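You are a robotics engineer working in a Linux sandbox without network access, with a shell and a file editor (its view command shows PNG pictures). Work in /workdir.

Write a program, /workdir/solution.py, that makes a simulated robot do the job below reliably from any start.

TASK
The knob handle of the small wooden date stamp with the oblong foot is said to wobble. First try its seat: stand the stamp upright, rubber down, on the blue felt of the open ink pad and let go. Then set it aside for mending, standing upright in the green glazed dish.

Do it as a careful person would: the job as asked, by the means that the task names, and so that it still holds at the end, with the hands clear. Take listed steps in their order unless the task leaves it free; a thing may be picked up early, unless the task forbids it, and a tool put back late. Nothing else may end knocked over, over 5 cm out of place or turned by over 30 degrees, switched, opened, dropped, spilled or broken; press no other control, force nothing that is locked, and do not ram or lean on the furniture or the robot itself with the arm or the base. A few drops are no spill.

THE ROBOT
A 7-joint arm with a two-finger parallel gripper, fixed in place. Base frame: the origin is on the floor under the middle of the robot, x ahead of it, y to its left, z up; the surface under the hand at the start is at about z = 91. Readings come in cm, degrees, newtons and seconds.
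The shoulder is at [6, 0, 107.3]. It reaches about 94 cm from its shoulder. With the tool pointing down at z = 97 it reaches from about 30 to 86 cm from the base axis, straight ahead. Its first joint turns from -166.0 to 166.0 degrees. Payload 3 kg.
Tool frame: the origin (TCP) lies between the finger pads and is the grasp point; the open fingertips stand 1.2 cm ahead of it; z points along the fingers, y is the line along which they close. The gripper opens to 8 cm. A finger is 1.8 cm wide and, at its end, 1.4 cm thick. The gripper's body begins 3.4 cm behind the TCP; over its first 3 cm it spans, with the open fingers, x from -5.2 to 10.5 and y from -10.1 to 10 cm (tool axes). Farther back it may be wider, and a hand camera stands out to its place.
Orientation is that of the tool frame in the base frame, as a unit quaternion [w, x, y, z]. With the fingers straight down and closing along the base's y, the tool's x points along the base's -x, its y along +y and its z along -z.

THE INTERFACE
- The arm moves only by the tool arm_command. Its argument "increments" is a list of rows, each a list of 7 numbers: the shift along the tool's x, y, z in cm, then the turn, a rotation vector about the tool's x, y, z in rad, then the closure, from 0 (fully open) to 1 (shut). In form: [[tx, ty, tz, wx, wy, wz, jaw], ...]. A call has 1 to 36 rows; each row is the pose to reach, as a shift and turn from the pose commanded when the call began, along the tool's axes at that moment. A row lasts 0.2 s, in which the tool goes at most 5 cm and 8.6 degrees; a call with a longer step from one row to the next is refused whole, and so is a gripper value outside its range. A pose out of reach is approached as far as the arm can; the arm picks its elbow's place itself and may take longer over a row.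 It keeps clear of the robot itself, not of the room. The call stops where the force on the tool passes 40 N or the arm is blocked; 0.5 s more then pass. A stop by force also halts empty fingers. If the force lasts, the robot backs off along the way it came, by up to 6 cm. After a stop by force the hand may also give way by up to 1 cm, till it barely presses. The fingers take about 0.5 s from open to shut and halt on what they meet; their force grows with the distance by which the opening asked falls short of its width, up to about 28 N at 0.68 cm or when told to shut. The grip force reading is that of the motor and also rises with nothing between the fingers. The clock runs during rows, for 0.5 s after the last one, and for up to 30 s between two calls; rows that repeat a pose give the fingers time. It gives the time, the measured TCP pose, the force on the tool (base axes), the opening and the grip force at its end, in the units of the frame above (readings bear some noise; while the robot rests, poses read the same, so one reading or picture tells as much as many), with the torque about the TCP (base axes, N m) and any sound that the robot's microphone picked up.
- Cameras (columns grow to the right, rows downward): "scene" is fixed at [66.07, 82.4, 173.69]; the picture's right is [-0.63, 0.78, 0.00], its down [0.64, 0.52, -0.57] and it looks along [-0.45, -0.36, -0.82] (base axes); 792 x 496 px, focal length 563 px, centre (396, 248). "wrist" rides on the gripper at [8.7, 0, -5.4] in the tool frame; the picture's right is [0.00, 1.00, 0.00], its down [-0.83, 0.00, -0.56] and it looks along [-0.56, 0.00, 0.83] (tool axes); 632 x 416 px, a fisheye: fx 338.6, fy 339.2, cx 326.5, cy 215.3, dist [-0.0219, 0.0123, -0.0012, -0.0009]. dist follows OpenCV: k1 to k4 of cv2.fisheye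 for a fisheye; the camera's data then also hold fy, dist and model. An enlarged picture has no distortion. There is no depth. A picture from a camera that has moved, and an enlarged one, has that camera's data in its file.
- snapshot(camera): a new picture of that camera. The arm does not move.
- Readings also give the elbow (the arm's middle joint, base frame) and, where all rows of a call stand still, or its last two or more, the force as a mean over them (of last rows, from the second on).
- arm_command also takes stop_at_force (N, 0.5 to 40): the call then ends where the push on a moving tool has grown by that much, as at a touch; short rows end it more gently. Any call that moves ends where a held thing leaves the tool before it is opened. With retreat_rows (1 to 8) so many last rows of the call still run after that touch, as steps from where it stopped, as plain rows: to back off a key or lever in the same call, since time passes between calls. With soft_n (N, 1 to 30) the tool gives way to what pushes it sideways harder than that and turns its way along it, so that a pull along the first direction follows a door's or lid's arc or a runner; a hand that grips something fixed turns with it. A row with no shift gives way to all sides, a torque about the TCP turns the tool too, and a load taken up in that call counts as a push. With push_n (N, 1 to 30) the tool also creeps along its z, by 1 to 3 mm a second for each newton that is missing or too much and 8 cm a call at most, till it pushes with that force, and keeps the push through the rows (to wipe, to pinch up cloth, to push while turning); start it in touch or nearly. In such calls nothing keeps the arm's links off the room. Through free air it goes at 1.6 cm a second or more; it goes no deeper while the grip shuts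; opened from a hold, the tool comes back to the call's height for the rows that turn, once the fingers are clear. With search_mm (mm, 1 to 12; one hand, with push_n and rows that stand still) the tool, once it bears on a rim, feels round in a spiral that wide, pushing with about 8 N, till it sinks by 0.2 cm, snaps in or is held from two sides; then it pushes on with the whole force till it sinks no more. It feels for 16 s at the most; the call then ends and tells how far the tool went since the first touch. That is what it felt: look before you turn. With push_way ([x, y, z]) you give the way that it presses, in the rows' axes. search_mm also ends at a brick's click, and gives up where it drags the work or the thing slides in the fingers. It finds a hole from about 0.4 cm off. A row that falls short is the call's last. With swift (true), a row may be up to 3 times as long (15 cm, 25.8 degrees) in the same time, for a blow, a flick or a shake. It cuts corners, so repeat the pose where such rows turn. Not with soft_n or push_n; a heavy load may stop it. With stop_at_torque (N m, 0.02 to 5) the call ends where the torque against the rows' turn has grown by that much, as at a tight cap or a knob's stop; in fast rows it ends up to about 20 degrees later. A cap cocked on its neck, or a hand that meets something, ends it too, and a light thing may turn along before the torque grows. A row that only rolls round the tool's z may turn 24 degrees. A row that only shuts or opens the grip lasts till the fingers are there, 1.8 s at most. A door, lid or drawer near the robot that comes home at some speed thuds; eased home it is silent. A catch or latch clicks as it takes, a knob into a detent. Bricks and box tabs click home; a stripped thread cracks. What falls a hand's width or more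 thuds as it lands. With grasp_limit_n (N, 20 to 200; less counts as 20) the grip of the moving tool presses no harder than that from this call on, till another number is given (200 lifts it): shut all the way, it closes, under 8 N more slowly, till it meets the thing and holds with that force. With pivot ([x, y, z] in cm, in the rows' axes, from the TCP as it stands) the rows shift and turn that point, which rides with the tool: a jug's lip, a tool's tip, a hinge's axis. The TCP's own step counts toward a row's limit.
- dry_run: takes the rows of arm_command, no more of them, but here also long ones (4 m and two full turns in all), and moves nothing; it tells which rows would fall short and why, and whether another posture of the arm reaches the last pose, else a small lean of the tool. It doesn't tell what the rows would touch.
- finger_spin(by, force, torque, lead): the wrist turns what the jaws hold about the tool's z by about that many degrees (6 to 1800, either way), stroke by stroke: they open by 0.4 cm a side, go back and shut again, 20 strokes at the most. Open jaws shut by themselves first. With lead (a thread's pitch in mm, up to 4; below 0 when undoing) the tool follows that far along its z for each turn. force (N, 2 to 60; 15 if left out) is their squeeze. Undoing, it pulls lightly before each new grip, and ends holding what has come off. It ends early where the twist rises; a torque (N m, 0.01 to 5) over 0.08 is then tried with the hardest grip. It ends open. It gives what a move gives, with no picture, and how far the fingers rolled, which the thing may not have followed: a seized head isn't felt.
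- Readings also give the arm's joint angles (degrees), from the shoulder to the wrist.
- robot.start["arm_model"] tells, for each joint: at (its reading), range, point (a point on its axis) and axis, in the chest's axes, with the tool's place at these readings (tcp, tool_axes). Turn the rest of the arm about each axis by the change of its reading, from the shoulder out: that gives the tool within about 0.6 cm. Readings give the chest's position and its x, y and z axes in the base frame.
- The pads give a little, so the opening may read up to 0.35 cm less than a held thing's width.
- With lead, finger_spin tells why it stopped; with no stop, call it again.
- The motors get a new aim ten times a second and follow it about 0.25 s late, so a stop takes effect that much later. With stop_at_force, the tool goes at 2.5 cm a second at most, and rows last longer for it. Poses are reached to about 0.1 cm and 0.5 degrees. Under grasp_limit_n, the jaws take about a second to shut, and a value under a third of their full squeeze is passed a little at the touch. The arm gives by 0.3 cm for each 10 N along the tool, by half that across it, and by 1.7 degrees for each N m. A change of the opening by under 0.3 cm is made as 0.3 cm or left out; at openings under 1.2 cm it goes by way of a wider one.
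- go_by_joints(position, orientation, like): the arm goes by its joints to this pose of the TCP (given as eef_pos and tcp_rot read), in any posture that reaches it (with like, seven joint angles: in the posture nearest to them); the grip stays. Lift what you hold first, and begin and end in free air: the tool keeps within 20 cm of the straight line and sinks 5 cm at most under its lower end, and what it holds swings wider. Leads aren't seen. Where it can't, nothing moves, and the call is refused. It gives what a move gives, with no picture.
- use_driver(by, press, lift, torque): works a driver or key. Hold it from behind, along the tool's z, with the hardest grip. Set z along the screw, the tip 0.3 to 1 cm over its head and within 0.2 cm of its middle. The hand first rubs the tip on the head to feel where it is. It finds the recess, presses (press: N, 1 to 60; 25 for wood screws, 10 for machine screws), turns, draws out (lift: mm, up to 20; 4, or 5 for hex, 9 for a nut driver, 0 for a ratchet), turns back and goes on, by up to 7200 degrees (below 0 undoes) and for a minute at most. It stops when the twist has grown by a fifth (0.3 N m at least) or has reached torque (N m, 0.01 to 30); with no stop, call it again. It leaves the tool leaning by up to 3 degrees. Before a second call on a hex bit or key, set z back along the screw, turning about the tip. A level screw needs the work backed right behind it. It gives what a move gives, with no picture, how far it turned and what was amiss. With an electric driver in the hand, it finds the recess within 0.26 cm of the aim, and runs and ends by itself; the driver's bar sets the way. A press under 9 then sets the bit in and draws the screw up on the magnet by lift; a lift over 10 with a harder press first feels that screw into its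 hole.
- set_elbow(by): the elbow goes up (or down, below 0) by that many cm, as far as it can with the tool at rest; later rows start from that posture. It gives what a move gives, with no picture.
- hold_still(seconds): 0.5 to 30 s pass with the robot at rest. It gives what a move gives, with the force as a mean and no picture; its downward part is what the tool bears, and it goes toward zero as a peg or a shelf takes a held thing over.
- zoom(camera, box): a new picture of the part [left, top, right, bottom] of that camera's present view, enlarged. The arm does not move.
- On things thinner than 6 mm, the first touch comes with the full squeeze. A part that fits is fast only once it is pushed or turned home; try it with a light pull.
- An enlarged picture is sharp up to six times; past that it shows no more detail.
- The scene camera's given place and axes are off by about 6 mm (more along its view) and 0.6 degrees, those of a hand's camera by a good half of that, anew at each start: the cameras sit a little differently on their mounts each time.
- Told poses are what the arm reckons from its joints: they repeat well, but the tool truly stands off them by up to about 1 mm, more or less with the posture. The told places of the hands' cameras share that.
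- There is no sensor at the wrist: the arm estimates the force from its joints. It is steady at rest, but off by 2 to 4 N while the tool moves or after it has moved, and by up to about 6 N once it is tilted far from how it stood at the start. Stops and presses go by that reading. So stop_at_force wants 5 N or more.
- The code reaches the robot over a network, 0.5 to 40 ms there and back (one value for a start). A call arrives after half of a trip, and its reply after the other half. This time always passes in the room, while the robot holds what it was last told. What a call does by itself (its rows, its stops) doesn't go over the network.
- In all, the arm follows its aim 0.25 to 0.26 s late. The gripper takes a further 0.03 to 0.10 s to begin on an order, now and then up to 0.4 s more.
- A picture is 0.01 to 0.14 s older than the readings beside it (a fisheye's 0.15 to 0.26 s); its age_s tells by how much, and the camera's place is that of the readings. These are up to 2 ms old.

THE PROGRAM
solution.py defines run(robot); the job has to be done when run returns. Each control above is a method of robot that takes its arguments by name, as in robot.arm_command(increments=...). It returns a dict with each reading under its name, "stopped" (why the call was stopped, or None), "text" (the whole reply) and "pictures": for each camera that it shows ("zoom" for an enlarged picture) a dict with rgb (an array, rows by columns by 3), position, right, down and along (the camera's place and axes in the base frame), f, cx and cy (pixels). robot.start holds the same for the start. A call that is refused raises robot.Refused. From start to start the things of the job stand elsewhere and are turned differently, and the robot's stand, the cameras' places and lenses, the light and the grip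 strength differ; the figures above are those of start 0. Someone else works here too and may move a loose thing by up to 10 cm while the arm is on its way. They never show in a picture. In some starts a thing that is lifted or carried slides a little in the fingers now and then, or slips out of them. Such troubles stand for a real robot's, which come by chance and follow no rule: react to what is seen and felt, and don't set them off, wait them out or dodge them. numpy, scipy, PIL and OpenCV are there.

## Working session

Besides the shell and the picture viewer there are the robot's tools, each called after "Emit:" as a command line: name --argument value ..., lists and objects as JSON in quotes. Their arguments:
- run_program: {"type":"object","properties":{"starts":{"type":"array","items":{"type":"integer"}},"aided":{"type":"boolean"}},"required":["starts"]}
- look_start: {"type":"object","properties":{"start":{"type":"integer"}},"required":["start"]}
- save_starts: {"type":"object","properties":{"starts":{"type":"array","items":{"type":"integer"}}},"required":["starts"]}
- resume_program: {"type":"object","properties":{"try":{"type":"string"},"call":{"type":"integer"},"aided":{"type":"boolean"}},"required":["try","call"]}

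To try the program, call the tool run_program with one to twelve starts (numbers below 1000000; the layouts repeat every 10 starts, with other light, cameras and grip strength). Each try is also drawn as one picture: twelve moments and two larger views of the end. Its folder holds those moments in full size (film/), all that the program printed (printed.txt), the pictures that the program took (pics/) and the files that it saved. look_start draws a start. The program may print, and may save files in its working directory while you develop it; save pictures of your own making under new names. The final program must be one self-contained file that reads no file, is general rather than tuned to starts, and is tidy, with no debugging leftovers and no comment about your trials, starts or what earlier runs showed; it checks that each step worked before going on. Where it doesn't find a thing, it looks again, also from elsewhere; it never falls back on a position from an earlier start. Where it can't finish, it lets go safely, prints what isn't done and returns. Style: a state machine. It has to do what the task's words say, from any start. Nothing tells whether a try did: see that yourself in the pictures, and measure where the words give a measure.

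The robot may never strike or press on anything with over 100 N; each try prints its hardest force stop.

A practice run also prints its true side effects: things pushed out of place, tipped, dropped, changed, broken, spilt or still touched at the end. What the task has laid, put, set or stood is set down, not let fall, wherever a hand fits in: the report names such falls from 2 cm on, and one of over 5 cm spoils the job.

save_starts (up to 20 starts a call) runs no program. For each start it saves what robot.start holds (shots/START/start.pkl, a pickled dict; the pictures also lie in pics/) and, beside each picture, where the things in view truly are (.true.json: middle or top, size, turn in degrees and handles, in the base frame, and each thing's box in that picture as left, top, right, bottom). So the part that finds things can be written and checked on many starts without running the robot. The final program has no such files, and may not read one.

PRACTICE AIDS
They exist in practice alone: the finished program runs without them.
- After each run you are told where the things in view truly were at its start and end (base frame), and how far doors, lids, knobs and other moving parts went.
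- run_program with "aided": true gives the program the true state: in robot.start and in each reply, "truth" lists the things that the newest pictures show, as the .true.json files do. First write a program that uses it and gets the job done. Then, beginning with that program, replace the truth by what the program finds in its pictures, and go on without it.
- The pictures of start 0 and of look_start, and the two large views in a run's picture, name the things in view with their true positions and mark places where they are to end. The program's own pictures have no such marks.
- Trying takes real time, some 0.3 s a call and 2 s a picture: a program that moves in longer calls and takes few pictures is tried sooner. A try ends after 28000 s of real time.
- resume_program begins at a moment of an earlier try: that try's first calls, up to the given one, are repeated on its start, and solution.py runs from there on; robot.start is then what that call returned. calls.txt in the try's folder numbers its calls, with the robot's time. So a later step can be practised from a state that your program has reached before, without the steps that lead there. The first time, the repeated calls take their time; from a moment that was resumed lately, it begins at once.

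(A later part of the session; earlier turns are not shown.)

```bash
cd /workdir && cat mk.sh && wc -l dev/p*.py && cat dev/p0_head.py dev/p1_vision.py
```

```text
#!/bin/bash
cd /workdir; cat dev/p0_head.py dev/p1_vision.py dev/p2_hand.py dev/p3_job.py > dev/core.py
cat dev/core.py "$@" > solution.py; python -m py_compile solution.py
  113 dev/p0_head.py
  344 dev/p1_vision.py
  233 dev/p2_hand.py
  569 dev/p3_job.py
   62 dev/proto.py
   25 dev/proto2.py
 1346 total
"""Stands the date stamp on the felt of the ink pad, lets go, and then stands it in the green dish.

Lengths are in cm and angles in degrees, all in the base frame.
"""
from enum import Enum, auto
from itertools import product
from typing import NamedTuple

import cv2
import numpy as np
from scipy.optimize import least_squares, minimize
from scipy.spatial.transform import Rotation

# The things of the job.
COUNTER = 91.0
FELT_TOP, FELT_HALF = COUNTER + 1.4, np.array([4.8, 2.9])
PAD_TOP, PAD_HALF = COUNTER + 1.6, np.array([5.5, 3.6])  # the case; its open lid lies beside it and is as large
DISH_FLOOR, DISH_RIM, GLAZE_RADIUS = COUNTER + 0.7, COUNTER + 6.2, 10.15
DISH_SECTION = ([5.0, 7.5, 9.3, 10.5, 11.9, 12.0], [0.7, 2.0, 4.0, 6.2, 6.2, 0.0])  # radius, height
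REEL_SECTION = [(0, 2.0), (0.35, 2.0), (0.35, 1.6), (2.65, 1.6), (2.65, 2.0), (3.0, 2.0)]  # height, radius
CLUTTER_TOP = COUNTER + 3.2

# The stamp in its own frame: origin under the rubber, x along the foot, z up the handle.
FOOT_HALF, RUBBER_TOP, FOOT_TOP = np.array([3.0, 1.5]), 0.3, 1.85
HANDLE_SECTION = [(FOOT_TOP, 0.8), (3.4, 0.7), (5.55, 1.42), (6.55, 1.1), (6.95, 0.5)]  # height, radius
KNOB = np.array([0.0, 0.0, 5.5])
MIDDLE = np.array([0.0, 0.0, 2.8])


# ---------------------------------------------------------------- geometry

UP = np.array([0.0, 0.0, 1.0])
FINGERS_DOWN = np.diag([1.0, -1.0, -1.0])


def turn(vector):
    return Rotation.from_rotvec(vector, degrees=True).as_matrix()


def spin(yaw):
    return turn(UP * yaw)


def twist_of(axes):
    return Rotation.from_matrix(axes).as_rotvec(degrees=True)


def angle_between(axes, other):
    return np.linalg.norm(twist_of(axes.T @ other))


def wrap(angle, period=360.0):
    return (angle + period / 2) % period - period / 2


def heading(vector):
    return float(np.degrees(np.arctan2(vector[1], vector[0])))


def unit(vector):
    return vector / np.maximum(np.linalg.norm(vector, axis=-1, keepdims=True), 1e-9)


def apart(a, b):
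    """Distance seen from above."""
    return np.linalg.norm((np.asarray(a) - b)[..., :2], axis=-1)


def tool_axes(yaw, lean=0.0):
    """Fingers down with the camera on the side `yaw`; a lean above 0 lifts the camera's side."""
    return spin(yaw) @ FINGERS_DOWN @ turn([0, lean, 0])


def yaw_and_tilt(axes):
    """Splits a tool orientation into a turn about the vertical and a tilt in the tool's axes."""
    _, _, z, w = Rotation.from_matrix(axes @ FINGERS_DOWN).as_quat()
    yaw = wrap(np.degrees(2 * np.arctan2(z, w)))
    return yaw, twist_of(tool_axes(yaw).T @ axes)


class Pose(NamedTuple):
    place: np.ndarray
    axes: np.ndarray

    @property
    def yaw(self):
        return heading(self.axes[:, 0])

    @property
    def tilt(self):
        return float(np.degrees(np.arccos(np.clip(self.axes[2, 2], -1, 1))))

    def outer(self, points):
        return points @ self.axes.T + self.place

    def inner(self, points):
        return (points - self.place) @ self.axes

    def then(self, other):
        """`other`, which is given in this pose's frame, in the outer frame."""
        return Pose(self.outer(other.place), self.axes @ other.axes)

    def inverse(self):
        return Pose(-self.place @ self.axes, self.axes.T)

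    def near(self, other, distance, angle):
        return np.linalg.norm(self.place - other.place) < distance and angle_between(self.axes, other.axes) < angle

    def raised(self, by):
        return Pose(self.place + UP * by, self.axes)

    def at_least(self, height):
        return self.raised(max(0.0, height - self.place[2]))


# ---------------------------------------------------------------- pictures

def ramp(value, zero, one):
    return np.clip((value - zero) / (one - zero), 0, 1)


def disc(size):
    return cv2.getStructuringElement(cv2.MORPH_ELLIPSE, (size, size))


def meet_level(eye, rays, height):
    """Where rays meet a level plane; far away for those that do not."""
    return eye + rays * (eye[2] - height) / np.maximum(-rays[..., 2:], 1e-3)


def level_grid(around, extent, cell, height):
    steps = np.arange(-extent, extent, cell)
    return np.stack(np.broadcast_arrays(around[0] + steps, around[1] + steps[:, None], height), -1)


def woodiness(rgb):
    """How strongly each pixel has the yellow-brown of the stamp; 0 for other hues."""
    hue, saturation, _ = cv2.split(cv2.cvtColor(rgb / np.float32(255), cv2.COLOR_RGB2HSV))
    red, green, blue = cv2.split(rgb)
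    bleached = ramp(red, 200, 245)
    return (np.sqrt(np.maximum(green - blue - 6, 0) / 80) * ramp(hue, 17, 23)
            * ramp(hue - 18 * bleached, 52, 44) * ramp(saturation + 0.2 * bleached, 0.36, 0.5))


def colour_cast(rgb):
    """The tint of the brightest greyish pixels, which mostly show the white robot."""
    pixels = rgb.reshape(-1, 3)
    pixels = pixels[(pixels.max(1) < 250) & (pixels.min(1) > 0.6 * pixels.max(1) + 10)]
    if len(pixels) < 200:
        return np.ones(3, np.float32)
    pixels = pixels[pixels.min(1) >= np.percentile(pixels.min(1), 85)]
    return np.clip(np.median(pixels / pixels[:, 1:2], 0), 0.8, 1.3)


class View:
    """A picture with its camera, pinhole or fisheye; `mount` corrects the camera's told pose."""

    def __init__(self, picture, mount=Pose(np.zeros(3), np.eye(3))):
        self.fisheye = picture.get("model") == "fisheye"
        rgb = cv2.GaussianBlur(np.asarray(picture["rgb"], np.float32), (0, 0), 0.7)
        self.rgb = rgb / colour_cast(rgb[-len(rgb) // 6:] if self.fisheye else rgb)
        self.hidden = np.zeros(rgb.shape[:2], np.uint8)
        self.told = Pose(np.array(picture["position"]),
                         np.column_stack([picture[k] for k in ("right", "down", "along")]))
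        self.camera = self.told.then(mount)
        self.focal = np.array([picture["f"], picture.get("fy", picture["f"])])
        self.centre = np.array([picture["cx"], picture["cy"]])
        self.angles = np.linspace(0, 1.5, 600)
        if self.fisheye:
            self.radii = self.angles * np.polyval([*picture["dist"][::-1], 1], self.angles ** 2)
        else:
            self.radii = np.tan(self.angles)

    def pixels(self, points):
        seen = self.camera.inner(points)
        angle = np.arctan2(np.hypot(seen[..., 0], seen[..., 1]), seen[..., 2])
        radius = np.interp(angle, self.angles, self.radii, right=99)
        return unit(seen[..., :2]) * radius[..., None] * self.focal + self.centre

    def rays(self, pixels):
        flat = (pixels - self.centre) / self.focal
        angle = np.interp(np.linalg.norm(flat, axis=-1), self.radii, self.angles)[..., None]
        return np.concatenate([unit(flat) * np.sin(angle), np.cos(angle)], -1) @ self.camera.axes.T

    def on_level(self, pixels, height):
        return meet_level(self.camera.place, self.rays(pixels), height)

    def sample(self, image, grid, outside=0):
        return cv2.remap(image, self.pixels(grid).astype(np.float32), None, cv2.INTER_LINEAR, borderValue=outside)

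    def colours(self, grid):
        return self.sample(self.rgb, grid)

    def shows(self, grid):
        return self.sample(self.hidden, grid, outside=255) == 0

    def hide(self, *bodies):
        """Marks what lies behind the outline of each set of points as not seen."""
        for points in bodies:
            cv2.fillConvexPoly(self.hidden, cv2.convexHull(self.pixels(points).astype(np.int32)), 255)


def find_mount(first, second, around):
    """The hand camera's offset on its mount that makes the counter's specks agree in two views, or None."""
    grid = level_grid(around, 16, 0.1, COUNTER)
    maps = []
    for view in (first, second):
        grey = np.log(view.colours(grid)[..., 1] + 20)
        specks = cv2.GaussianBlur(grey, (0, 0), 1) - cv2.GaussianBlur(grey, (0, 0), 6)
        maps.append(np.clip(128 + 200 * specks, 0, 255).astype(np.uint8))
    shared = cv2.erode((first.shows(grid) & second.shows(grid)).astype(np.uint8), disc(31))
    corners = cv2.goodFeaturesToTrack(maps[0], 400, 0.03, 8, mask=shared)
    if corners is None:
        return None
    there = cv2.calcOpticalFlowPyrLK(maps[0], maps[1], corners, None, winSize=(31, 31), maxLevel=2)[0]
    back = cv2.calcOpticalFlowPyrLK(maps[1], maps[0], there, None, winSize=(31, 31), maxLevel=2)[0]
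    sure = (np.linalg.norm(back - corners, axis=-1) < 0.5) & (np.linalg.norm(there - corners, axis=-1) < 20)
    if sure.sum() < 60:
        return None
    rays = [view.camera.inner(grid[0, 0] + np.pad(spots[sure] * 0.1, ((0, 0), (0, 1))))
            for view, spots in ((first, corners), (second, there))]
    spread = np.array([0.3, 0.3, 0.5, 0.4, 0.4, 0.4])

    def misses(offset):
        cameras = [view.told.then(Pose(offset[:3], turn(offset[3:]))) for view in (first, second)]
        a, b = [meet_level(camera.place, ray @ camera.axes.T, COUNTER) for camera, ray in zip(cameras, rays)]
        return (a - b)[:, :2]

    offset = np.zeros(6)
    for scale in (0.4, 0.15, 0.06):
        offset = least_squares(lambda o: np.r_[misses(o).ravel(), 0.05 * o / spread], offset,
                               loss="cauchy", f_scale=scale).x
    if (np.linalg.norm(misses(offset), axis=1) < 0.1).sum() < 50 or np.abs(offset / spread).max() > 4:
        return None
    return Pose(offset[:3], turn(offset[3:]))


def outlines(mask, least=40):
    found = cv2.findContours(mask.astype(np.uint8), cv2.RETR_EXTERNAL, cv2.CHAIN_APPROX_NONE)[0]
    return [line[:, 0] for line in found if cv2.contourArea(line) >= least]


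def find_felt(view):
    """The pose of the blue felt's top, or None; parts of it may be hidden while its edges still place it."""
    red, green, blue = cv2.split(view.rgb)
    excess = blue - np.maximum(red, green)
    mask = (excess > 0.2 * blue) & (excess > np.maximum(14, 0.4 * cv2.dilate(excess, disc(7))))
    mask = cv2.morphologyEx(mask.astype(np.uint8), cv2.MORPH_OPEN, disc(3))
    pieces = [view.on_level(line, FELT_TOP)[:, :2].astype(np.float32) for line in outlines(mask)]
    pieces = [p for p in pieces if np.linalg.norm(p, axis=1).max() < 125 and np.ptp(p, axis=0).max() < 13]
    face = level_grid((0, 0), 1, 0.04, 0.0) * [*FELT_HALF, 0] + [*FELT_HALF * 0.02, 0]
    slack, fits = (0.4, 0.12) if view.fisheye else (1.0, 0.3), []
    for piece in pieces:
        joined = np.vstack([p for p in pieces if apart(p.mean(0), piece.mean(0)) < 9])
        for points, across in product((piece, joined), (0, 1)):
            middle, size, yaw = cv2.minAreaRect(points)
            axes, spare = spin(yaw + 90 * across), FELT_HALF - np.roll(size, across) / 2
            for shift in product((0, -1, 1), repeat=2) if spare.min() > -slack[0] else ():
                felt = Pose([*middle, FELT_TOP] + axes @ [*spare * shift, 0], axes)
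                is_blue = view.sample(mask, felt.outer(face)) > 0
                bare = np.mean(view.shows(felt.outer(face)) & ~is_blue)
                if bare < slack[1] and is_blue.mean() > max(0.15, 2.5 * bare):
                    fits.append((bare - is_blue.mean() + 0.012 * np.abs(shift).sum(), felt))
    fits.sort(key=lambda fit: fit[0])
    rivals = [felt for misfit, felt in fits if misfit < fits[0][0] + 0.015]
    return rivals[0] if rivals and max(apart(felt.place, rivals[0].place) for felt in rivals) < 1 else None


def find_lid(view, felt):
    """The direction from the felt to the open lid, which is smooth where the counter is speckled; None if unclear."""
    roughness = []
    for side in (1, -1):
        grid = felt.outer(level_grid((0, 0), 1, 0.04, 0.0) * [4.0, 2.0, 0] + [0, 2 * side * PAD_HALF[1], -0.8])
        grey, shown = np.log(view.colours(grid)[..., 1] + 20), view.shows(grid)
        if shown.mean() < 0.6:
            return None
        roughness.append(np.median(np.abs(grey - cv2.GaussianBlur(grey, (0, 0), 3))[shown]))
    return felt.axes[:, 1] * np.sign(roughness[1] - roughness[0]) if max(roughness) > 2.5 * min(roughness) else None


def find_dish(view):
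    """The pose of the dish's floor, from the circle where the green glaze meets the clay rim, or None."""
    red, green, blue = cv2.split(view.rgb)
    mask = (green > 1.08 * red) & (green > 1.15 * blue) & (green - np.minimum(red, blue) > 14)
    mask = cv2.morphologyEx(mask.astype(np.uint8), cv2.MORPH_OPEN, disc(5))
    clay = cv2.dilate(((red > 1.2 * green) & (red > 1.4 * blue) & (red > 55)).astype(np.uint8), disc(9))
    edge = np.vstack([line[clay[line[:, 1], line[:, 0]] > 0] for line in outlines(mask, 300)] + [np.zeros((0, 2))])
    points = view.on_level(edge, DISH_RIM)[:, :2]
    points = points[np.linalg.norm(points, axis=1) < 130]
    if len(points) < 30:
        return None
    points = points[np.unique(np.round(points / 0.4), axis=0, return_index=True)[1]]
    a, b = points[np.random.default_rng(0).integers(len(points), size=(2, 1200))]
    rise = np.sqrt(np.maximum(GLAZE_RADIUS ** 2 - apart(a, b) ** 2 / 4, 0))
    centres = (a + b) / 2 + unit(b - a)[:, ::-1] * [1, -1] * rise[:, None]
    centre = centres[(np.abs(apart(points, centres[:, None]) - GLAZE_RADIUS) < 0.35).sum(1).argmax()]
    rim = points[np.abs(apart(points, centre) - GLAZE_RADIUS) < 0.6]
    if len(rim) < 10:
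        return None
    centre = least_squares(lambda c: np.r_[apart(rim, c[:2]) - c[2], 2 * (c[2] - GLAZE_RADIUS)],
                           [*centre, GLAZE_RADIUS], loss="soft_l1", f_scale=0.15).x[:2]
    sectors = {int(heading(p - centre) // 10) for p in rim}
    inside = level_grid(centre + 1, 7, 2, DISH_RIM)
    if len(sectors) < 13 or view.sample(mask, inside).sum() < 0.4 * max(view.shows(inside).sum(), 10):
        return None
    return Pose(np.array([*centre, DISH_FLOOR]), np.eye(3))


def find_wood(view, around, extent):
    """The middles of all wood-coloured things of about the stamp's size near a place."""
    cell = 0.25
    grid = level_grid(around, extent, cell, COUNTER + MIDDLE[2])
    wood = woodiness(view.colours(grid)) * view.shows(grid)
    wood[apart(grid, view.camera.place) > 3 * (view.camera.place[2] - COUNTER)] = 0
    wood = cv2.morphologyEx(cv2.GaussianBlur(wood, (0, 0), 0.7), cv2.MORPH_OPEN, disc(5))
    strong = wood > np.maximum(0.3, 0.55 * cv2.dilate(wood, np.ones((25, 25), np.uint8)))
    count, labels = cv2.connectedComponents(cv2.morphologyEx(strong.astype(np.uint8), cv2.MORPH_CLOSE, disc(5)))
    blobs = [labels == label for label in range(1, count)]
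    return [grid[blob].mean(0) for blob in blobs if 6 < blob.sum() * cell ** 2 < 110 and wood[blob].max() > 0.45]


# ---------------------------------------------------------------- the stamp's model in pictures

FOOT_CORNERS = np.array(list(product(FOOT_HALF[0] * np.array([-1, 1]), FOOT_HALF[1] * np.array([-1, 1]),
                                     (RUBBER_TOP, FOOT_TOP))))
FOOT_FACES = [[0, 1, 3, 2], [4, 5, 7, 6], [0, 1, 5, 4], [2, 3, 7, 6], [0, 2, 6, 4], [1, 3, 7, 5]]
HANDLE_RINGS, REEL_RINGS = [np.array([[radius * np.cos(a), radius * np.sin(a), height] for height, radius in section
                                      for a in np.arange(14) * np.pi / 7]) for section in (HANDLE_SECTION, REEL_SECTION)]
STAMP_POINTS = np.vstack([FOOT_CORNERS, HANDLE_RINGS])
STAMP_HULL = np.vstack([STAMP_POINTS, FOOT_CORNERS[::2] * [0.95, 0.9, 0]])
STAMP_OUTLINE = MIDDLE + 1.15 * (STAMP_HULL - MIDDLE)
RUBBER_FACE, NECK_AREA, KNOB_AREA = 5, 7, 8


class Patch:
    """A small undistorted cut of a view around one place, to compare with poses of the stamp."""

    SIZE, WIDTH = 144, 14.0

    def __init__(self, view, place):
        along = unit(place - view.camera.place)
        right = unit(np.cross(view.camera.axes[:, 1], along))
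        self.camera = Pose(view.camera.place, np.column_stack([right, np.cross(along, right), along]))
        self.focal = self.SIZE / self.WIDTH * np.linalg.norm(place - view.camera.place)
        steps = (np.arange(self.SIZE) - self.SIZE / 2) / self.focal
        grid = self.camera.outer(np.stack(np.broadcast_arrays(steps, steps[:, None], 1.0), -1))
        wood = cv2.morphologyEx(woodiness(view.colours(grid)), cv2.MORPH_CLOSE, disc(3))
        self.wood = cv2.morphologyEx(wood, cv2.MORPH_OPEN, disc(7))
        self.usable = view.shows(grid)
        self.values = self.wood[self.usable].astype(float)

    def pixels(self, points):
        seen = self.camera.inner(points)
        return ((seen[:, :2] / np.maximum(seen[:, 2:], 1) * self.focal + self.SIZE / 2) * 16).astype(np.int32)

    def draw(self, stamp):
        """Numbers the pixels by the part of the stamp that they show; 0 is the background."""
        pixels = self.pixels(stamp.outer(STAMP_POINTS))
        eye = stamp.inner(self.camera.place)
        facing = np.column_stack([eye < FOOT_CORNERS[0], eye > FOOT_CORNERS[-1]]).ravel()
        foot = [(face + 1, pixels[FOOT_FACES[face]]) for face in np.flatnonzero(facing)]
        handle = [(NECK_AREA, cv2.convexHull(pixels[8:36])), (KNOB_AREA, cv2.convexHull(pixels[22:]))]
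        labels = np.zeros((self.SIZE, self.SIZE), np.uint8)
        for label, polygon in foot + handle if facing[5] else handle + foot:
            cv2.fillConvexPoly(labels, polygon, int(label), shift=4)
        return labels

    def reel_score(self, place):
        """As `score`, for the cotton reel: two wooden flanges with thread between them."""
        pixels = self.pixels(REEL_RINGS + [*place[:2], COUNTER]).reshape(3, -1, 2)
        labels = np.zeros((self.SIZE, self.SIZE), np.uint8)
        for label, part in zip((NECK_AREA, RUBBER_FACE, KNOB_AREA), pixels):
            cv2.fillConvexPoly(labels, cv2.convexHull(part), label, shift=4)
        return self.explained(labels[self.usable], self.values)

    @staticmethod
    def explained(labels, values):
        """The share of the values' spread that a shade for each part explains."""
        counts = np.bincount(labels, minlength=9)
        means = np.bincount(labels, values, minlength=9) / np.maximum(counts, 1)
        shades = np.maximum(means, 0.3 * means.max())
        shades[KNOB_AREA] = max(means[KNOB_AREA], 0.6 * means.max())
        shades[0], shades[RUBBER_FACE] = min(means[0], 0.25 * means.max()), 0
        squares = values @ values
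        rest = squares - counts @ (shades * (2 * means - shades))
        return 1 - rest / max(squares - values.sum() ** 2 / max(len(values), 1), 1.0) if squares > 20 else 0.0

    def score(self, stamp):
        return self.explained(self.draw(stamp)[self.usable], self.values)

    def match(self, stamp):
        """As `score`, but blind to whatever else lies in the patch."""
        labels = self.draw(stamp)
        near = (cv2.dilate(labels, disc(19)) > 0) & self.usable
        return self.explained(labels[near], self.wood[near].astype(float))


def fit_stamp(patches, stamp, free, effort=1.0, about=MIDDLE, cost=None):
    """Moves a pose to where it fits best. Each row of `free` is a step [shift, turn] that it may take."""
    pivot = stamp.outer(about)

    def moved(amounts):
        change = amounts @ free
        axes = turn(change[3:]) @ stamp.axes
        return Pose(pivot + change[:3] - axes @ about, axes)

    def badness(amounts):
        pose = moved(amounts)
        return (cost(pose) if cost else 0.0) - np.mean([patch.score(pose) for patch in patches])

    amounts = np.zeros(len(free))
    for size in (1.0, 0.4, -0.2)[:int(np.ceil(effort * 3))]:
        result = minimize(badness, amounts, method="Nelder-Mead", options={
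            "initial_simplex": amounts + size * np.eye(len(free) + 1, len(free), -1),
            "maxfev": 45 * len(free), "xatol": 0.02, "fatol": 2e-4})
        amounts = result.x
    return moved(amounts), -result.fun


ANY_WAY = np.diag([0.6, 0.6, 0.6, 12.0, 12.0, 12.0])
ON_A_LEVEL = ANY_WAY[[0, 1, 5]]
# Upright, on a long side, on a narrow end and leaning on something; each in all directions.
RESTING_WAYS = [[spin(yaw) @ turn(tip) for yaw in range(0, 360 if any(tip) else 180, 20)]
                for tip in ([0, 0, 0], [91, 0, 0], [0, 113, 0], [60, 0, 0])]


def centred(patches, stamp):
    """The pose shifted so that the middle of its wood falls on the middle of each patch."""
    normal, pull = 0.02 * np.eye(3), np.zeros(3)
    for patch in patches:
        labels = patch.draw(stamp)
        rows, columns = np.nonzero((labels > 0) & (labels != RUBBER_FACE))
        across = patch.camera.axes[:, :2]
        normal += across @ across.T
        pull += across @ (0.5 - np.array([columns.mean(), rows.mean()]) / patch.SIZE) * patch.WIDTH
    return Pose(stamp.place + np.linalg.solve(normal, pull), stamp.axes)


def search_stamp(patches, place, keep):
    """The pose near a place that fits best, and how well it matches; refines `keep` guesses of each way to rest."""
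    free, fits = ANY_WAY if len(patches) > 1 else ON_A_LEVEL, []
    for way in RESTING_WAYS:
        guesses = [centred(patches, Pose(place - axes @ MIDDLE, axes)) for axes in way]
        guesses.sort(key=lambda guess: -sum(patch.score(guess) for patch in patches))
        fits += [fit_stamp(patches, guess, free, 0.3) for guess in guesses[:keep]]
    stamp = max(fits, key=lambda fit: fit[1])[0]
    if len(patches) > 1:
        stamp = fit_stamp(patches, stamp, free)[0]
    return stamp, np.mean([patch.match(stamp) for patch in patches])


def is_reel(patches, stamp):
    """Whether the reel explains the patches about as well as this pose of the stamp."""
    start = stamp.outer(MIDDLE)[:2]
    fit = minimize(lambda place: -np.mean([patch.reel_score(place) for patch in patches]), start, method="Nelder-Mead",
                   options={"initial_simplex": start + np.eye(3, 2, -1), "xatol": 0.05, "fatol": 1e-3})
    return -fit.fun > max(0.42, np.mean([patch.score(stamp) for patch in patches]) - 0.14)
```

```bash
cd /workdir && cat dev/p2_hand.py
```

```text
# ---------------------------------------------------------------- the arm

OPEN, PALM = 8.0, -3.4                     # the widest gap; where the gripper's body begins on the tool's z
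HIGH, LOW = COUNTER + 14.0, COUNTER + 10.0  # tool heights at which a held stamp clears the dish / all else
SWING_HEIGHT = COUNTER + 15.0              # a move by the joints may sink by 5 cm from here
EASY_RADIUS = 58.0                         # the hand can take most poses this far from the shoulder
MOST_TILT = 66.0                           # of the tool from the vertical, so that the wrist stays off things
# The gripper's body and its camera, in rows across the tool.
PALM_POINTS = np.array([(x, y, z) for x, half_width, z in (
    (-3.5, 10, -9), (-5.2, 5, -7), (-5.2, 5, -4.2), (-3, 10, -4.7), (-1.5, 10, PALM), (1.5, 10, PALM), (3, 10, -4.7),
    (5.5, 7, -4.2), (8, 7, -4.2), (10.5, 7, -5), (10.5, 7, -8)) for y in np.linspace(-half_width, half_width, 11)])
# The last link as balls along the tool's z, and the lower half of a ball.
LINK_POINTS = np.outer((-11, -16, -21, -26), UP)
BALL = np.array([-UP] + [spin(yaw) @ [0.7, 0, -0.7] for yaw in range(0, 360, 60)]
                + [spin(yaw) @ [1, 0, -0.2] for yaw in range(30, 360, 60)])


def finger_points(gap):
    """The corners of both fingers in the tool frame."""
    finger = np.array([[x, gap / 2 + y, z] for x in (-0.9, 0.9)
                       for y, z in ((0, 1.2), (1.4, 1.2), (0, PALM), (3.2, -2.0), (4.4, PALM))])
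    return np.array([finger, finger * [1, -1, 1]])


class Kinematics:
    """The arm's joints as robot.start describes them; works on many poses at once."""

    def __init__(self, start):
        model, chest = start["arm_model"], np.array(start["chest position"])
        self.at = np.radians(model["at"])
        self.low, self.high = np.array(model["range"]).T
        self.points = np.array(model["point"]) + chest
        self.axes = np.array(model["axis"])
        self.tcp = np.array(model["tcp"]) + chest
        self.tool = Rotation.from_matrix(np.array(model["tool_axes"]).T).as_matrix()
        self.shoulder, elbow, wrist = self.points[[1, 3, 5]]
        self.span = np.linalg.norm(elbow - self.shoulder) + np.linalg.norm(wrist - elbow)

    def forward(self, q):
        rot, shift = np.tile(np.eye(3), (len(q), 1, 1)), np.zeros((len(q), 3))
        points, axes = [], []
        for i, (point, axis) in enumerate(zip(self.points, self.axes)):
            points.append(rot @ point + shift)
            axes.append(rot @ axis)
            rot = rot @ Rotation.from_rotvec(np.outer(q[:, i] - self.at[i], axis)).as_matrix()
            shift = points[-1] - rot @ point
        return rot @ self.tcp + shift, rot @ self.tool, np.stack(points, 1), np.stack(axes, 1)

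    def solve(self, places, orientations, rolls):
        """Elbow-up joint angles with the last joint near `rolls`; also the wrist's place and success."""
        out = places - self.shoulder
        q = np.radians(np.tile([0.0, 15, 0, 95, 0, 65, 0], (len(places), 1)))
        q[:, 0], q[:, 6] = np.arctan2(out[:, 1], out[:, 0]), np.radians(rolls)
        for step in range(40):
            tcp, tool, points, axes = self.forward(q)
            twist = Rotation.from_matrix(orientations @ tool.transpose(0, 2, 1)).as_rotvec()
            error = np.concatenate([(places - tcp) / 40, twist, -q[:, 2:3] * 0.05 * (step < 32)], 1)
            jac = np.zeros((len(q), 7, 7))
            jac[:, :3] = np.cross(axes, tcp[:, None] - points).transpose(0, 2, 1) / 40
            jac[:, 3:6] = axes.transpose(0, 2, 1)
            jac[:, 6, 2] = 0.05 * (step < 32)
            normal = jac.transpose(0, 2, 1) @ jac + 1e-3 * np.eye(7)
            move = np.linalg.solve(normal, jac.transpose(0, 2, 1) @ error[..., None])[..., 0]
            q += move / np.maximum(1, np.abs(move).max(1, keepdims=True) / 0.25)
            q[:, 3] = np.maximum(q[:, 3], np.radians(30))
        return np.degrees(q), points[:, 5], np.linalg.norm(error, axis=1) < 0.004


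class Hand:
    """Moves the tool along poses in the base frame and keeps the latest readings."""

    def __init__(self, robot):
        self.robot = robot
        self.arm = Kinematics(robot.start)
        self.jaw = 0.0
        self.note(robot.start)

    def note(self, reply):
        w, x, y, z = reply["tcp_rot"]
        self.pose = Pose(np.array(reply["eef_pos"]), Rotation.from_quat([x, y, z, w]).as_matrix())
        self.gap, self.joints, self.stopped = reply["finger_gap"], reply["joint angles"], reply["stopped"]

    @property
    def laden(self):
        return self.jaw == 1 and self.gap > 0.8

    def fingers(self):
        return self.pose.outer(finger_points(self.gap))

    def rows(self, poses):
        """The poses as rows from the present one; turns run on past half a circle."""
        rows, last = [], np.zeros(3)
        for pose in poses:
            local = self.pose.inverse().then(pose)
            twist = np.radians(twist_of(local.axes))
            last = min(twist, twist - 2 * np.pi * unit(twist), key=lambda v: np.linalg.norm(v - last))
            rows.append([*local.place.tolist(), *last.tolist(), self.jaw])
        return rows

    def reaches(self, poses):
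        try:
            return "would fall short" not in self.robot.dry_run(increments=self.rows(poses))
        except self.robot.Refused:
            return False

    def follow(self, poses, step=3.0, **options):
        """Runs through the poses, `step` cm a row; tells whether the tool arrived without a stop."""
        if all(self.pose.near(pose, 0.15, 0.5) for pose in poses):
            return True
        fine, last = [], self.pose
        for pose in poses:
            shift, twist = pose.place - last.place, twist_of(last.axes.T @ pose.axes)
            count = int(max(np.linalg.norm(shift) / step, np.linalg.norm(twist) / 7)) + 1
            fine += [Pose(last.place + shift * s, last.axes @ turn(twist * s))
                     for s in np.arange(1, count + 1) / count]
            last = pose
        for first in range(0, len(fine), 24):
            part = fine[first:first + 24]
            try:
                self.note(self.robot.arm_command(increments=self.rows(part), **options))
            except self.robot.Refused:
                return False
            if self.stopped or not self.pose.near(part[-1], 0.7, 3):
                return False
        return True

    def set_gap(self, gap):
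        if self.jaw != 1 - gap / OPEN:
            self.jaw = 1 - gap / OPEN
            self.note(self.robot.arm_command(increments=self.rows([self.pose] * 2)))

    def let_go(self, gap):
        """Eases the grip and lifts the fingertips a little before opening, so that they drag nothing along."""
        self.set_gap(min(self.gap + 1.0, gap))
        self.follow([self.pose.raised(0.4)])
        self.set_gap(gap)
        self.wait(1.0)

    def wait(self, seconds):
        self.note(self.robot.hold_still(seconds=seconds))

    def rise(self, height=HIGH):
        return self.follow([self.pose.at_least(height)], step=2.0)

    def lower_to_touch(self, pose):
        """Creeps down onto the support expected at `pose`; tells whether it was felt there."""
        for force in (5, 6, 7):
            before = self.pose.place[2]
            self.follow([pose.raised(-0.9)], step=0.12, stop_at_force=force)
            height = self.pose.place[2] - pose.place[2]
            if not self.stopped or not self.laden:
                return False
            if height < 0.3 or before - self.pose.place[2] < 0.15:
                return height < 0.9
        return False

    def bearing(self, place):
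        return heading(place - self.arm.shoulder)

    def roll_at(self, pose, near=-45.0):
        """How far the wrist is wound up: 0 with the camera toward the robot, -180 with it away."""
        return near + wrap(self.bearing(pose.place) + 180 - yaw_and_tilt(pose.axes)[0] - near)

    @property
    def roll(self):
        return self.roll_at(self.pose, self.joints[6])

    def straight_way(self, end, height):
        """Up to `height`, across in a line while turning the way that the wrist can, and down to `end`."""
        yaw, tilt = yaw_and_tilt(self.pose.axes)
        end_yaw, end_tilt = yaw_and_tilt(end.axes)
        sweep = wrap(self.bearing(end.place) - self.bearing(self.pose.place)) + self.roll - self.roll_at(end)
        sweep += wrap(end_yaw - yaw - sweep)
        first, last = self.pose.at_least(height), end.at_least(height)
        return [Pose(first.place + share * (last.place - first.place),
                     tool_axes(yaw + share * sweep) @ turn(tilt + share * (end_tilt - tilt)))
                for share in np.linspace(0, 1, int(abs(sweep) / 30) + 4)] + [end]

    def staging(self, pose):
        """A pose turned like this one, high and near enough to begin or end a move by the joints."""
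        lowest = min(pose.outer(PALM_POINTS)[:, 2].min(), pose.place[2] - (7.0 if self.laden else 1.5))
        outward = (pose.place - self.arm.shoulder) * [1, 1, 0]
        inward = -unit(outward) * max(0.0, np.linalg.norm(outward) - 72)
        return Pose(pose.place + inward + UP * max(0.0, SWING_HEIGHT - lowest), pose.axes)

    def swing(self, end, height):
        """Goes to a pose by the joints, which also brings the elbow back up; tells whether the tool arrived."""
        start, finish = self.staging(self.pose), self.staging(end)
        joints, _, solved = self.arm.solve(finish.place[None], finish.axes[None], [self.roll_at(finish)])
        if not (solved[0] and self.follow([self.pose.at_least(height), start])):
            return False
        x, y, z, w = Rotation.from_matrix(finish.axes).as_quat().tolist()
        try:
            self.note(self.robot.go_by_joints(position=finish.place.tolist(), orientation=[w, x, y, z],
                                              like=joints[0].tolist()))
        except self.robot.Refused:
            return False
        return not self.stopped and self.follow([end.at_least(height), end])

    def travel(self, end, height=HIGH):
        """Goes to a pose: straight with a load or for a small turn, else by the joints. Tells whether it arrived."""
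        if self.laden or (angle_between(self.pose.axes, end.axes) < 35 and abs(self.joints[2]) < 20):
            way = self.straight_way(end, height)
            if self.reaches(way):
                return self.follow(way)
        return self.swing(end, height)

    def strain(self, poses, ground, gap, margin=0.0):
        """How awkward each tool pose is; infinite where it is out of reach or the arm meets the `ground`."""
        def clearance(points):
            return (points[..., 2] - ground(points)).reshape(len(points), -1).min(1)

        def placed(points):
            return places[:, None] + points @ axes.transpose(0, 2, 1)

        strains = np.full(len(poses), np.inf)
        places, axes = np.array([p.place for p in poses]), np.array([p.axes for p in poses])
        tilt = np.degrees(np.arccos(np.clip(-axes[:, 2, 2], -1, 1)))
        clear = np.minimum(clearance(placed(PALM_POINTS)), clearance(placed(LINK_POINTS)[:, :, None] + 5.5 * BALL))
        free = np.flatnonzero((tilt < MOST_TILT - 10 * margin) & (clear > margin)
                              & (clearance(placed(finger_points(gap).reshape(-1, 3))) > 0.1))
        if len(free):
            joints, wrist, solved = self.arm.solve(places[free], axes[free], [self.roll_at(poses[i]) for i in free])
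            room = np.minimum(joints - self.arm.low, self.arm.high - joints).min(1)
            slack = self.arm.span - np.linalg.norm(wrist - self.arm.shoulder, axis=1)
            clear = np.minimum(clear[free], clearance(wrist[:, None] + 7.5 * BALL))
            cost = (0.5 * np.maximum(0, 30 - room) + 4 * np.maximum(0, 3 - slack) ** 2 + 10 * np.maximum(0, 1.5 - clear)
                    + 0.1 * np.maximum(0, np.abs(joints[:, 4]) - 40) + 0.5 * np.maximum(0, tilt[free] - 50))
            fits = solved & (room > 6 + 8 * margin) & (slack > 0.2 + margin / 2) & (clear > margin)
            strains[free[fits]] = cost[fits]
        return strains
```

```bash
cd /workdir && sed -n 1,300p dev/p3_job.py
```

```text
# ---------------------------------------------------------------- ways to hold and to place the stamp

STANDING = 8.0       # tilt up to which the stamp counts as upright
FAIR_MATCH, GOOD_MATCH = 0.62, 0.78
LEANS = (0, 12, 20, 26, 31, 35, 39, 43, 48, 54, 60, 65)
KNOB_HOLD_COST = 60
# Which way is up in the stamp's frame as it is let go on the counter, each with a cost. Tipped a
# little it rocks onto its rubber; laid flat it has to be taken once more.
UPS = [(UP, 0)] + [(turn(np.multiply(tip, side)) @ UP, cost) for side in (1, -1) for tip, cost in (
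    ([13, 0, 0], 6), ([0, 14, 0], 4), ([0, 27, 0], 14), ([91, 0, 0], 100), ([0, 113, 0], 100))]


class Hold(NamedTuple):
    tool: Pose
    width: float
    gap: float
    cost: float

    def dearer(self, by):
        return self._replace(cost=self.cost + by)


def neck_hold(stamp, axes, short=0.0):
    """Between foot and knob, so that the upright stamp hangs by its knob; `short` draws the hand back."""
    overhang = -(finger_points(0) @ axes.T @ stamp.axes[:, 2]).min()
    tool = Pose(stamp.outer(UP * (FOOT_TOP + 0.35 + overhang)), axes)
    short = max(short, PALM + 0.35 - tool.inner(stamp.outer(STAMP_HULL))[:, 2].min())
    return Hold(Pose(tool.place - short * axes[:, 2], axes), 1.75, OPEN, 10 * short if short < 0.75 else np.inf)


def knob_hold(stamp, axes, short=0.0):
    """By the knob's widest part: it keeps the hand higher, but only friction holds the stamp."""
    return Hold(Pose(stamp.outer(KNOB) - short * axes[:, 2], axes), 2.7, OPEN, KNOB_HOLD_COST + 10 * short)


def standing_holds(stamp):
    return [hold(stamp, tool_axes(yaw, lean)).dearer(lean)
            for hold, yaw, lean in product((neck_hold, knob_hold), range(0, 360, 10), LEANS)]


def foot_holds(stamp):
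    """By the upper edge of a lying stamp's foot: across its sides, or between rubber and wood."""
    level = int(abs(stamp.axes[2, 1]) < abs(stamp.axes[2, 0]))
    upward = stamp.axes[:, 1 - level] * np.sign(stamp.axes[2, 1 - level])
    edge = stamp.outer(UP * (FOOT_TOP + RUBBER_TOP / 2) / 2) + upward * FOOT_HALF[1 - level]
    grips = [(edge, stamp.axes[:, level], 2 * FOOT_HALF[level], 10)]
    grips += [(edge + end * stamp.axes[:, 0], stamp.axes[:, 2], FOOT_TOP, 25) for end in ((0,) if level else (-2.3, 2.3))]
    holds = []
    for (place, across, width, cost), side, lean, cant, depth in product(
            grips, (1, -1), (-26, -12, 0, 12, 24, 36, 46), (0, -12, 12), (0.8, 0.3, -0.1)):
        down = unit(across * across[2] - UP)
        axes = np.column_stack([np.cross(across * side, down), across * side, down]) @ turn([cant, 0, 0]) @ turn([0, lean, 0])
        holds.append(Hold(Pose(place - upward * depth, axes), width, min(OPEN, width + 2.8),
                          cost + 0.3 * abs(lean) + 2 * abs(cant) - 5 * depth))
    return holds


def fallen_holds(stamp):
    """By the handle, leaning along it so that the hand can tip the stamp up; or by the foot."""
    along = heading(stamp.axes[:, 2])
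    yaws = range(0, 360, 30) if stamp.tilt < 35 else along + np.array([0, 180, 15, -15, 165, 195])
    holds = [hold(stamp, tool_axes(yaw, lean), short)._replace(gap=5.5).dearer(
        0.1 * abs(lean) + abs(wrap(yaw - along, 180)) * (stamp.tilt >= 35))
        for hold, yaw, lean, short in product((neck_hold, knob_hold), yaws, (-30, -24, -15, 0, 15, 30, 38, 43), (0, 0.25, 0.5))]
    holds += foot_holds(stamp) if stamp.tilt > 50 else []
    return [hold for hold in holds if hold.tool.inner(stamp.outer(STAMP_HULL))[:, 2].min() > PALM + 0.3]


def resting(axes, spot):
    """The stamp, turned like `axes`, touching the counter with its middle over `spot`."""
    place = np.array([*(spot - axes @ MIDDLE)[:2], COUNTER - (STAMP_HULL @ axes[2]).min()])
    return Pose(place, axes)


# ---------------------------------------------------------------- the job

class State(Enum):
    SURVEY = auto()
    INSPECT = auto()
    PICK = auto()
    CARRY = auto()
    SET_DOWN = auto()
    SLIPPED = auto()
    DONE = auto()
    GIVE_UP = auto()


class Job:
    """The state machine. Each state is a method that returns the next state."""

    FINDERS = {"felt": find_felt, "dish": find_dish}

    def __init__(self, robot):
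        self.robot, self.hand = robot, Hand(robot)
        self.lens = self.hand.pose.inverse().then(View(robot.start["pictures"]["wrist"]).told)
        self.mount = None                          # the hand camera's correction, once measured
        self.places = {"felt": None, "dish": None}
        self.lid = np.zeros(3)                     # the direction from the felt to the pad's lid, once seen
        self.from_afar = {}                        # where the scene camera last saw them
        self.near_views = {}                       # the hand camera's views that gave their places
        self.others = []                           # wooden things other than the stamp
        self.leads, self.rejected = [], []         # where the stamp may be, and where it was not
        self.lookouts = self.round_of_lookouts()
        self.stamp = self.home = None
        self.held = None                           # the stamp in the tool frame
        self.held_axes = None                      # its axes as planned with; small slides leave them
        self.hold_point = KNOB                     # where the fingers are on the stamp
        self.failed_poses = []                     # where the tool lately failed to take or to place it
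        self.detours = 0                           # times that it was stood on the counter for a better hold
        self.release_gap = OPEN
        self.goal = None                           # "felt", "dish" or "counter"
        self.put = None                            # the tool's pose for letting go
        self.released_on = None
        self.seat_tried = False
        self.attempts = 0
        self.trouble = "too many attempts"

    def run(self):
        state = State.SURVEY
        for _ in range(150):
            if state in (State.DONE, State.GIVE_UP):
                break
            state = getattr(self, state.name.lower())()
        if state is State.DONE:
            print("Done: the stamp stood free on the felt and now stands in the dish.")
        else:
            self.give_up()

    # ---- looking

    def round_of_lookouts(self):
        return [self.hand.arm.shoulder * [1, 1, 0] + spin(bearing) @ [radius, 0, COUNTER]
                for radius, bearings in ((58, (50, 85, 15, -20)), (78, (0, 25, 50, 75, 100)))
                for bearing in bearings]

    def scene_view(self):
        """A picture from the fixed camera; shifts the felt and the dish if it shows them moved."""
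        view = View(self.robot.snapshot(camera="scene")["pictures"]["scene"])
        for name, finder in self.FINDERS.items():
            found, before = finder(view), self.from_afar.get(name)
            if found is None:
                continue
            self.from_afar[name] = found
            known = self.places[name]
            if known is None or (apart(found.place, known.place) > 5 if before is None
                                 else apart(found.place, before.place) > 2):
                self.places[name] = found
                self.near_views.pop(name, None)
        return view

    def wrist_view(self):
        picture = self.robot.snapshot(camera="wrist")["pictures"]["wrist"]
        view = View(picture) if self.mount is None else View(picture, self.mount)
        view.hide(*self.hand.fingers())
        return view

    def measure(self, view, name):
        """Looks for the felt or the dish in a near view; a partly hidden one only counts if it has moved."""
        found, known = self.FINDERS[name](view), self.places[name]
        if found is None or apart(found.place, view.camera.place) > 1.2 * (view.camera.place[2] - found.place[2]):
            return False
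        if known and apart(found.place, known.place) > 5:
            self.from_afar.pop(name, None)
        if (name not in self.near_views or view.shows(level_grid(found.place, 5, 1, found.place[2])).mean() > 0.9
                or apart(found.place, known.place) > 1 or abs(wrap(found.yaw - known.yaw, 180)) > 6):
            self.places[name], self.near_views[name] = found, view
        lid = find_lid(view, found) if name == "felt" else None
        self.lid = self.lid if lid is None else lid
        return True

    def calibrate(self, views, place):
        """Measures the hand camera's mount from two views of a place, and corrects what was seen so far."""
        self.mount = find_mount(views[0], views[-1], place)
        if self.mount:
            for view in views + list(self.near_views.values()):
                view.camera = view.told.then(self.mount)
            for name, view in list(self.near_views.items()):
                self.measure(view, name)

    def look_at(self, place, distance, unlike=()):
        """Aims the hand camera at a place, from another side than the views `unlike`; None if it can't."""
        sight = Pose(self.lens.outer(unit(np.array([0, -0.09, 1])) * distance), np.eye(3))
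        poses, costs = [], []
        for yaw, lean in product(range(0, 360, 15), (-20, 0, 15, 30, 45, 60)):
            pose = Pose(place, tool_axes(yaw, lean)).then(sight.inverse()).at_least(HIGH)
            side = unit(pose.outer(self.lens.place) - place)
            parallax = np.degrees(np.arccos(max([side @ unit(view.camera.place - place) for view in unlike] + [0]) - 1e-6))
            slant = np.degrees(np.arccos(side[2]))
            poses.append(pose)
            costs.append(0.5 * abs(lean) + 0.05 * abs(self.hand.roll_at(pose) - self.hand.roll)
                         + 2 * max(0, slant - 35) + 4 * max(0, 38 - parallax))
        costs += self.hand.strain(poses, self.ground, OPEN)
        for i in np.argsort(costs)[:4]:
            if np.isfinite(costs[i]) and self.hand.travel(poses[i]):
                self.hand.wait(0.5)
                return self.wrist_view()
        return None

    def wooden_things(self, view, around, extent):
        """The middles of the wooden things that a view shows within the arm's reach."""
        return [blob for blob in find_wood(view, around, extent)
                if 25 < apart(blob, self.hand.arm.shoulder) < 98 and -50 < self.hand.bearing(blob) < 125]

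    def note_leads(self, view, around, extent):
        """Lists the wooden things in a view, the likeliest to be the stamp first."""
        known = [self.stamp] if self.stamp else [pose for pose in self.places.values() if pose]
        expected = np.mean([pose.place for pose in known or [self.hand.pose]], 0)
        blobs = self.wooden_things(view, around, extent)
        self.others = [other for other in self.others if view.fisheye and apart(other, around) > extent] + blobs
        ranked = [(search_stamp([Patch(view, blob)], blob, keep=1)[1] - 0.003 * apart(blob, expected), blob)
                  for blob in blobs if not any(apart(blob, place) < 4 for place in self.rejected)]
        self.leads += [blob for _, blob in sorted(ranked, key=lambda pair: -pair[0])[:3]]

    def stamp_unmoved(self):
        """Whether a new picture still shows the stamp where it was measured."""
        patch = Patch(self.wrist_view(), self.stamp.outer(MIDDLE))
        seen = fit_stamp([patch], self.stamp, ON_A_LEVEL, 0.6)[0]
        return patch.match(seen) > 0.5 and apart(seen.outer(KNOB), self.stamp.outer(KNOB)) < 0.7

    def measure_held(self, view):
        """Follows the stamp as it slides in the fingers, and hides it in the view."""
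        expected = self.hand.pose.then(self.held)
        patch = Patch(view, expected.outer(MIDDLE))

        def unlikeliness(pose):
            change = [pose.outer(self.hold_point) - expected.outer(self.hold_point), twist_of(pose.axes @ expected.axes.T)]
            return 0.01 * np.linalg.norm(change @ self.hand.pose.axes / [[0.3, 0.15, 0.2], [3, 8, 5]])

        def fit(twist):
            axes = turn(twist) @ expected.axes
            start = Pose(expected.outer(self.hold_point) - axes @ self.hold_point, axes)
            return fit_stamp([patch], start, 0.4 * ANY_WAY, 0.6, self.hold_point, unlikeliness)

        fits = [fit(np.zeros(3))]
        if patch.match(fits[0][0]) < 0.75:
            fits += [fit(axis * angle) for axis in (self.hand.pose.axes[:, 1], expected.axes[:, 2])
                     for angle in (-40, -20, 20, 40)]
        seen = max(fits, key=lambda pair: pair[1])[0]
        if patch.match(seen) > 0.45:
            self.held = self.hand.pose.inverse().then(seen)
        if angle_between(self.held.axes, self.held_axes) > 8:
            self.held_axes = self.held.axes
        view.hide(self.hand.pose.then(self.held).outer(STAMP_OUTLINE))

    # ---- planning

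    def ground(self, points):
        """The height of what stands on the counter under the points."""
        height = np.full(points.shape[:-1], COUNTER)
        felt, dish = self.places["felt"], self.places["dish"]
        if felt:
            on_pad = felt.inner(points)[..., :2]
            lid_side = on_pad[..., 1] * np.sign(self.lid @ felt.axes[:, 1]) > -PAD_HALF[1] - 0.3
            height[lid_side & (np.abs(on_pad) < PAD_HALF * [1, 3] + 0.3).all(-1)] = PAD_TOP
        for other in self.others:
            height[apart(points, other) < 3.2] = CLUTTER_TOP
        if dish:
            height = np.maximum(height, COUNTER + np.interp(apart(points, dish.place), *DISH_SECTION))
        return height

    def free_spots(self):
        """Clear places on the counter, between the pad, the dish and where the stamp first stood."""
        felt, dish = self.places["felt"].place, self.places["dish"].place
        spots = np.array([self.home + a * (felt - self.home) + b * (dish - self.home)
                          for a, b in product(np.arange(0, 0.8, 0.08), repeat=2) if a + b < 1])
        cost = (3 * np.maximum(0, 25 - apart(spots, dish)) + 3 * np.maximum(0, 18 - apart(spots, felt))
                + 0.4 * np.abs(apart(spots, self.hand.arm.shoulder) - EASY_RADIUS)
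                + 0.2 * apart(spots, self.stamp.place))
        for other in self.others:
            cost += 6 * np.maximum(0, 11 - apart(spots, other))
        chosen = []
        for i in np.argsort(cost):
            if len(chosen) < 3 and all(apart(spots[i], spot) > 5 for spot, _ in chosen):
                chosen.append((spots[i], cost[i]))
        return chosen

    def targets(self, stamp):
        """The poses in which the stamp may be let go at the present goal, each with a cost."""
        if self.goal == "felt":
            felt = self.places["felt"]
            return [(Pose(felt.place, spin(felt.yaw + half + skew)), abs(skew))
                    for half in (0, 180) for skew in (0, -6, 6, -12, 12)]
        if self.goal == "dish":
            return [(Pose(self.places["dish"].place, spin(stamp.yaw + yaw)), 0) for yaw in range(0, 360, 10)]
        targets, flat, spots = [], [], self.free_spots()
        for up, cost in UPS:
            tip = Rotation.align_vectors(UP, stamp.axes @ up)[0]
            lying = up[2] < 0.5
            if np.degrees(tip.magnitude()) < (45 if lying else stamp.tilt + 1):
                (flat if lying else targets).extend(
                    (resting(spin(yaw) @ tip.as_matrix() @ stamp.axes, spot), cost + spot_cost)
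                    for yaw in range(0, 360, 20) for spot, spot_cost in spots)
        if flat:
            next_holds = [neck_hold(pose, tool_axes(heading(pose.axes[:, 2]) + 180, 40), 0.6).tool for pose, _ in flat]
            strains = self.hand.strain(next_holds, self.ground, 5.5)
            targets += [(pose, cost + 2 * strain) for (pose, cost), strain in zip(flat, strains) if strain < np.inf]
        return targets
```

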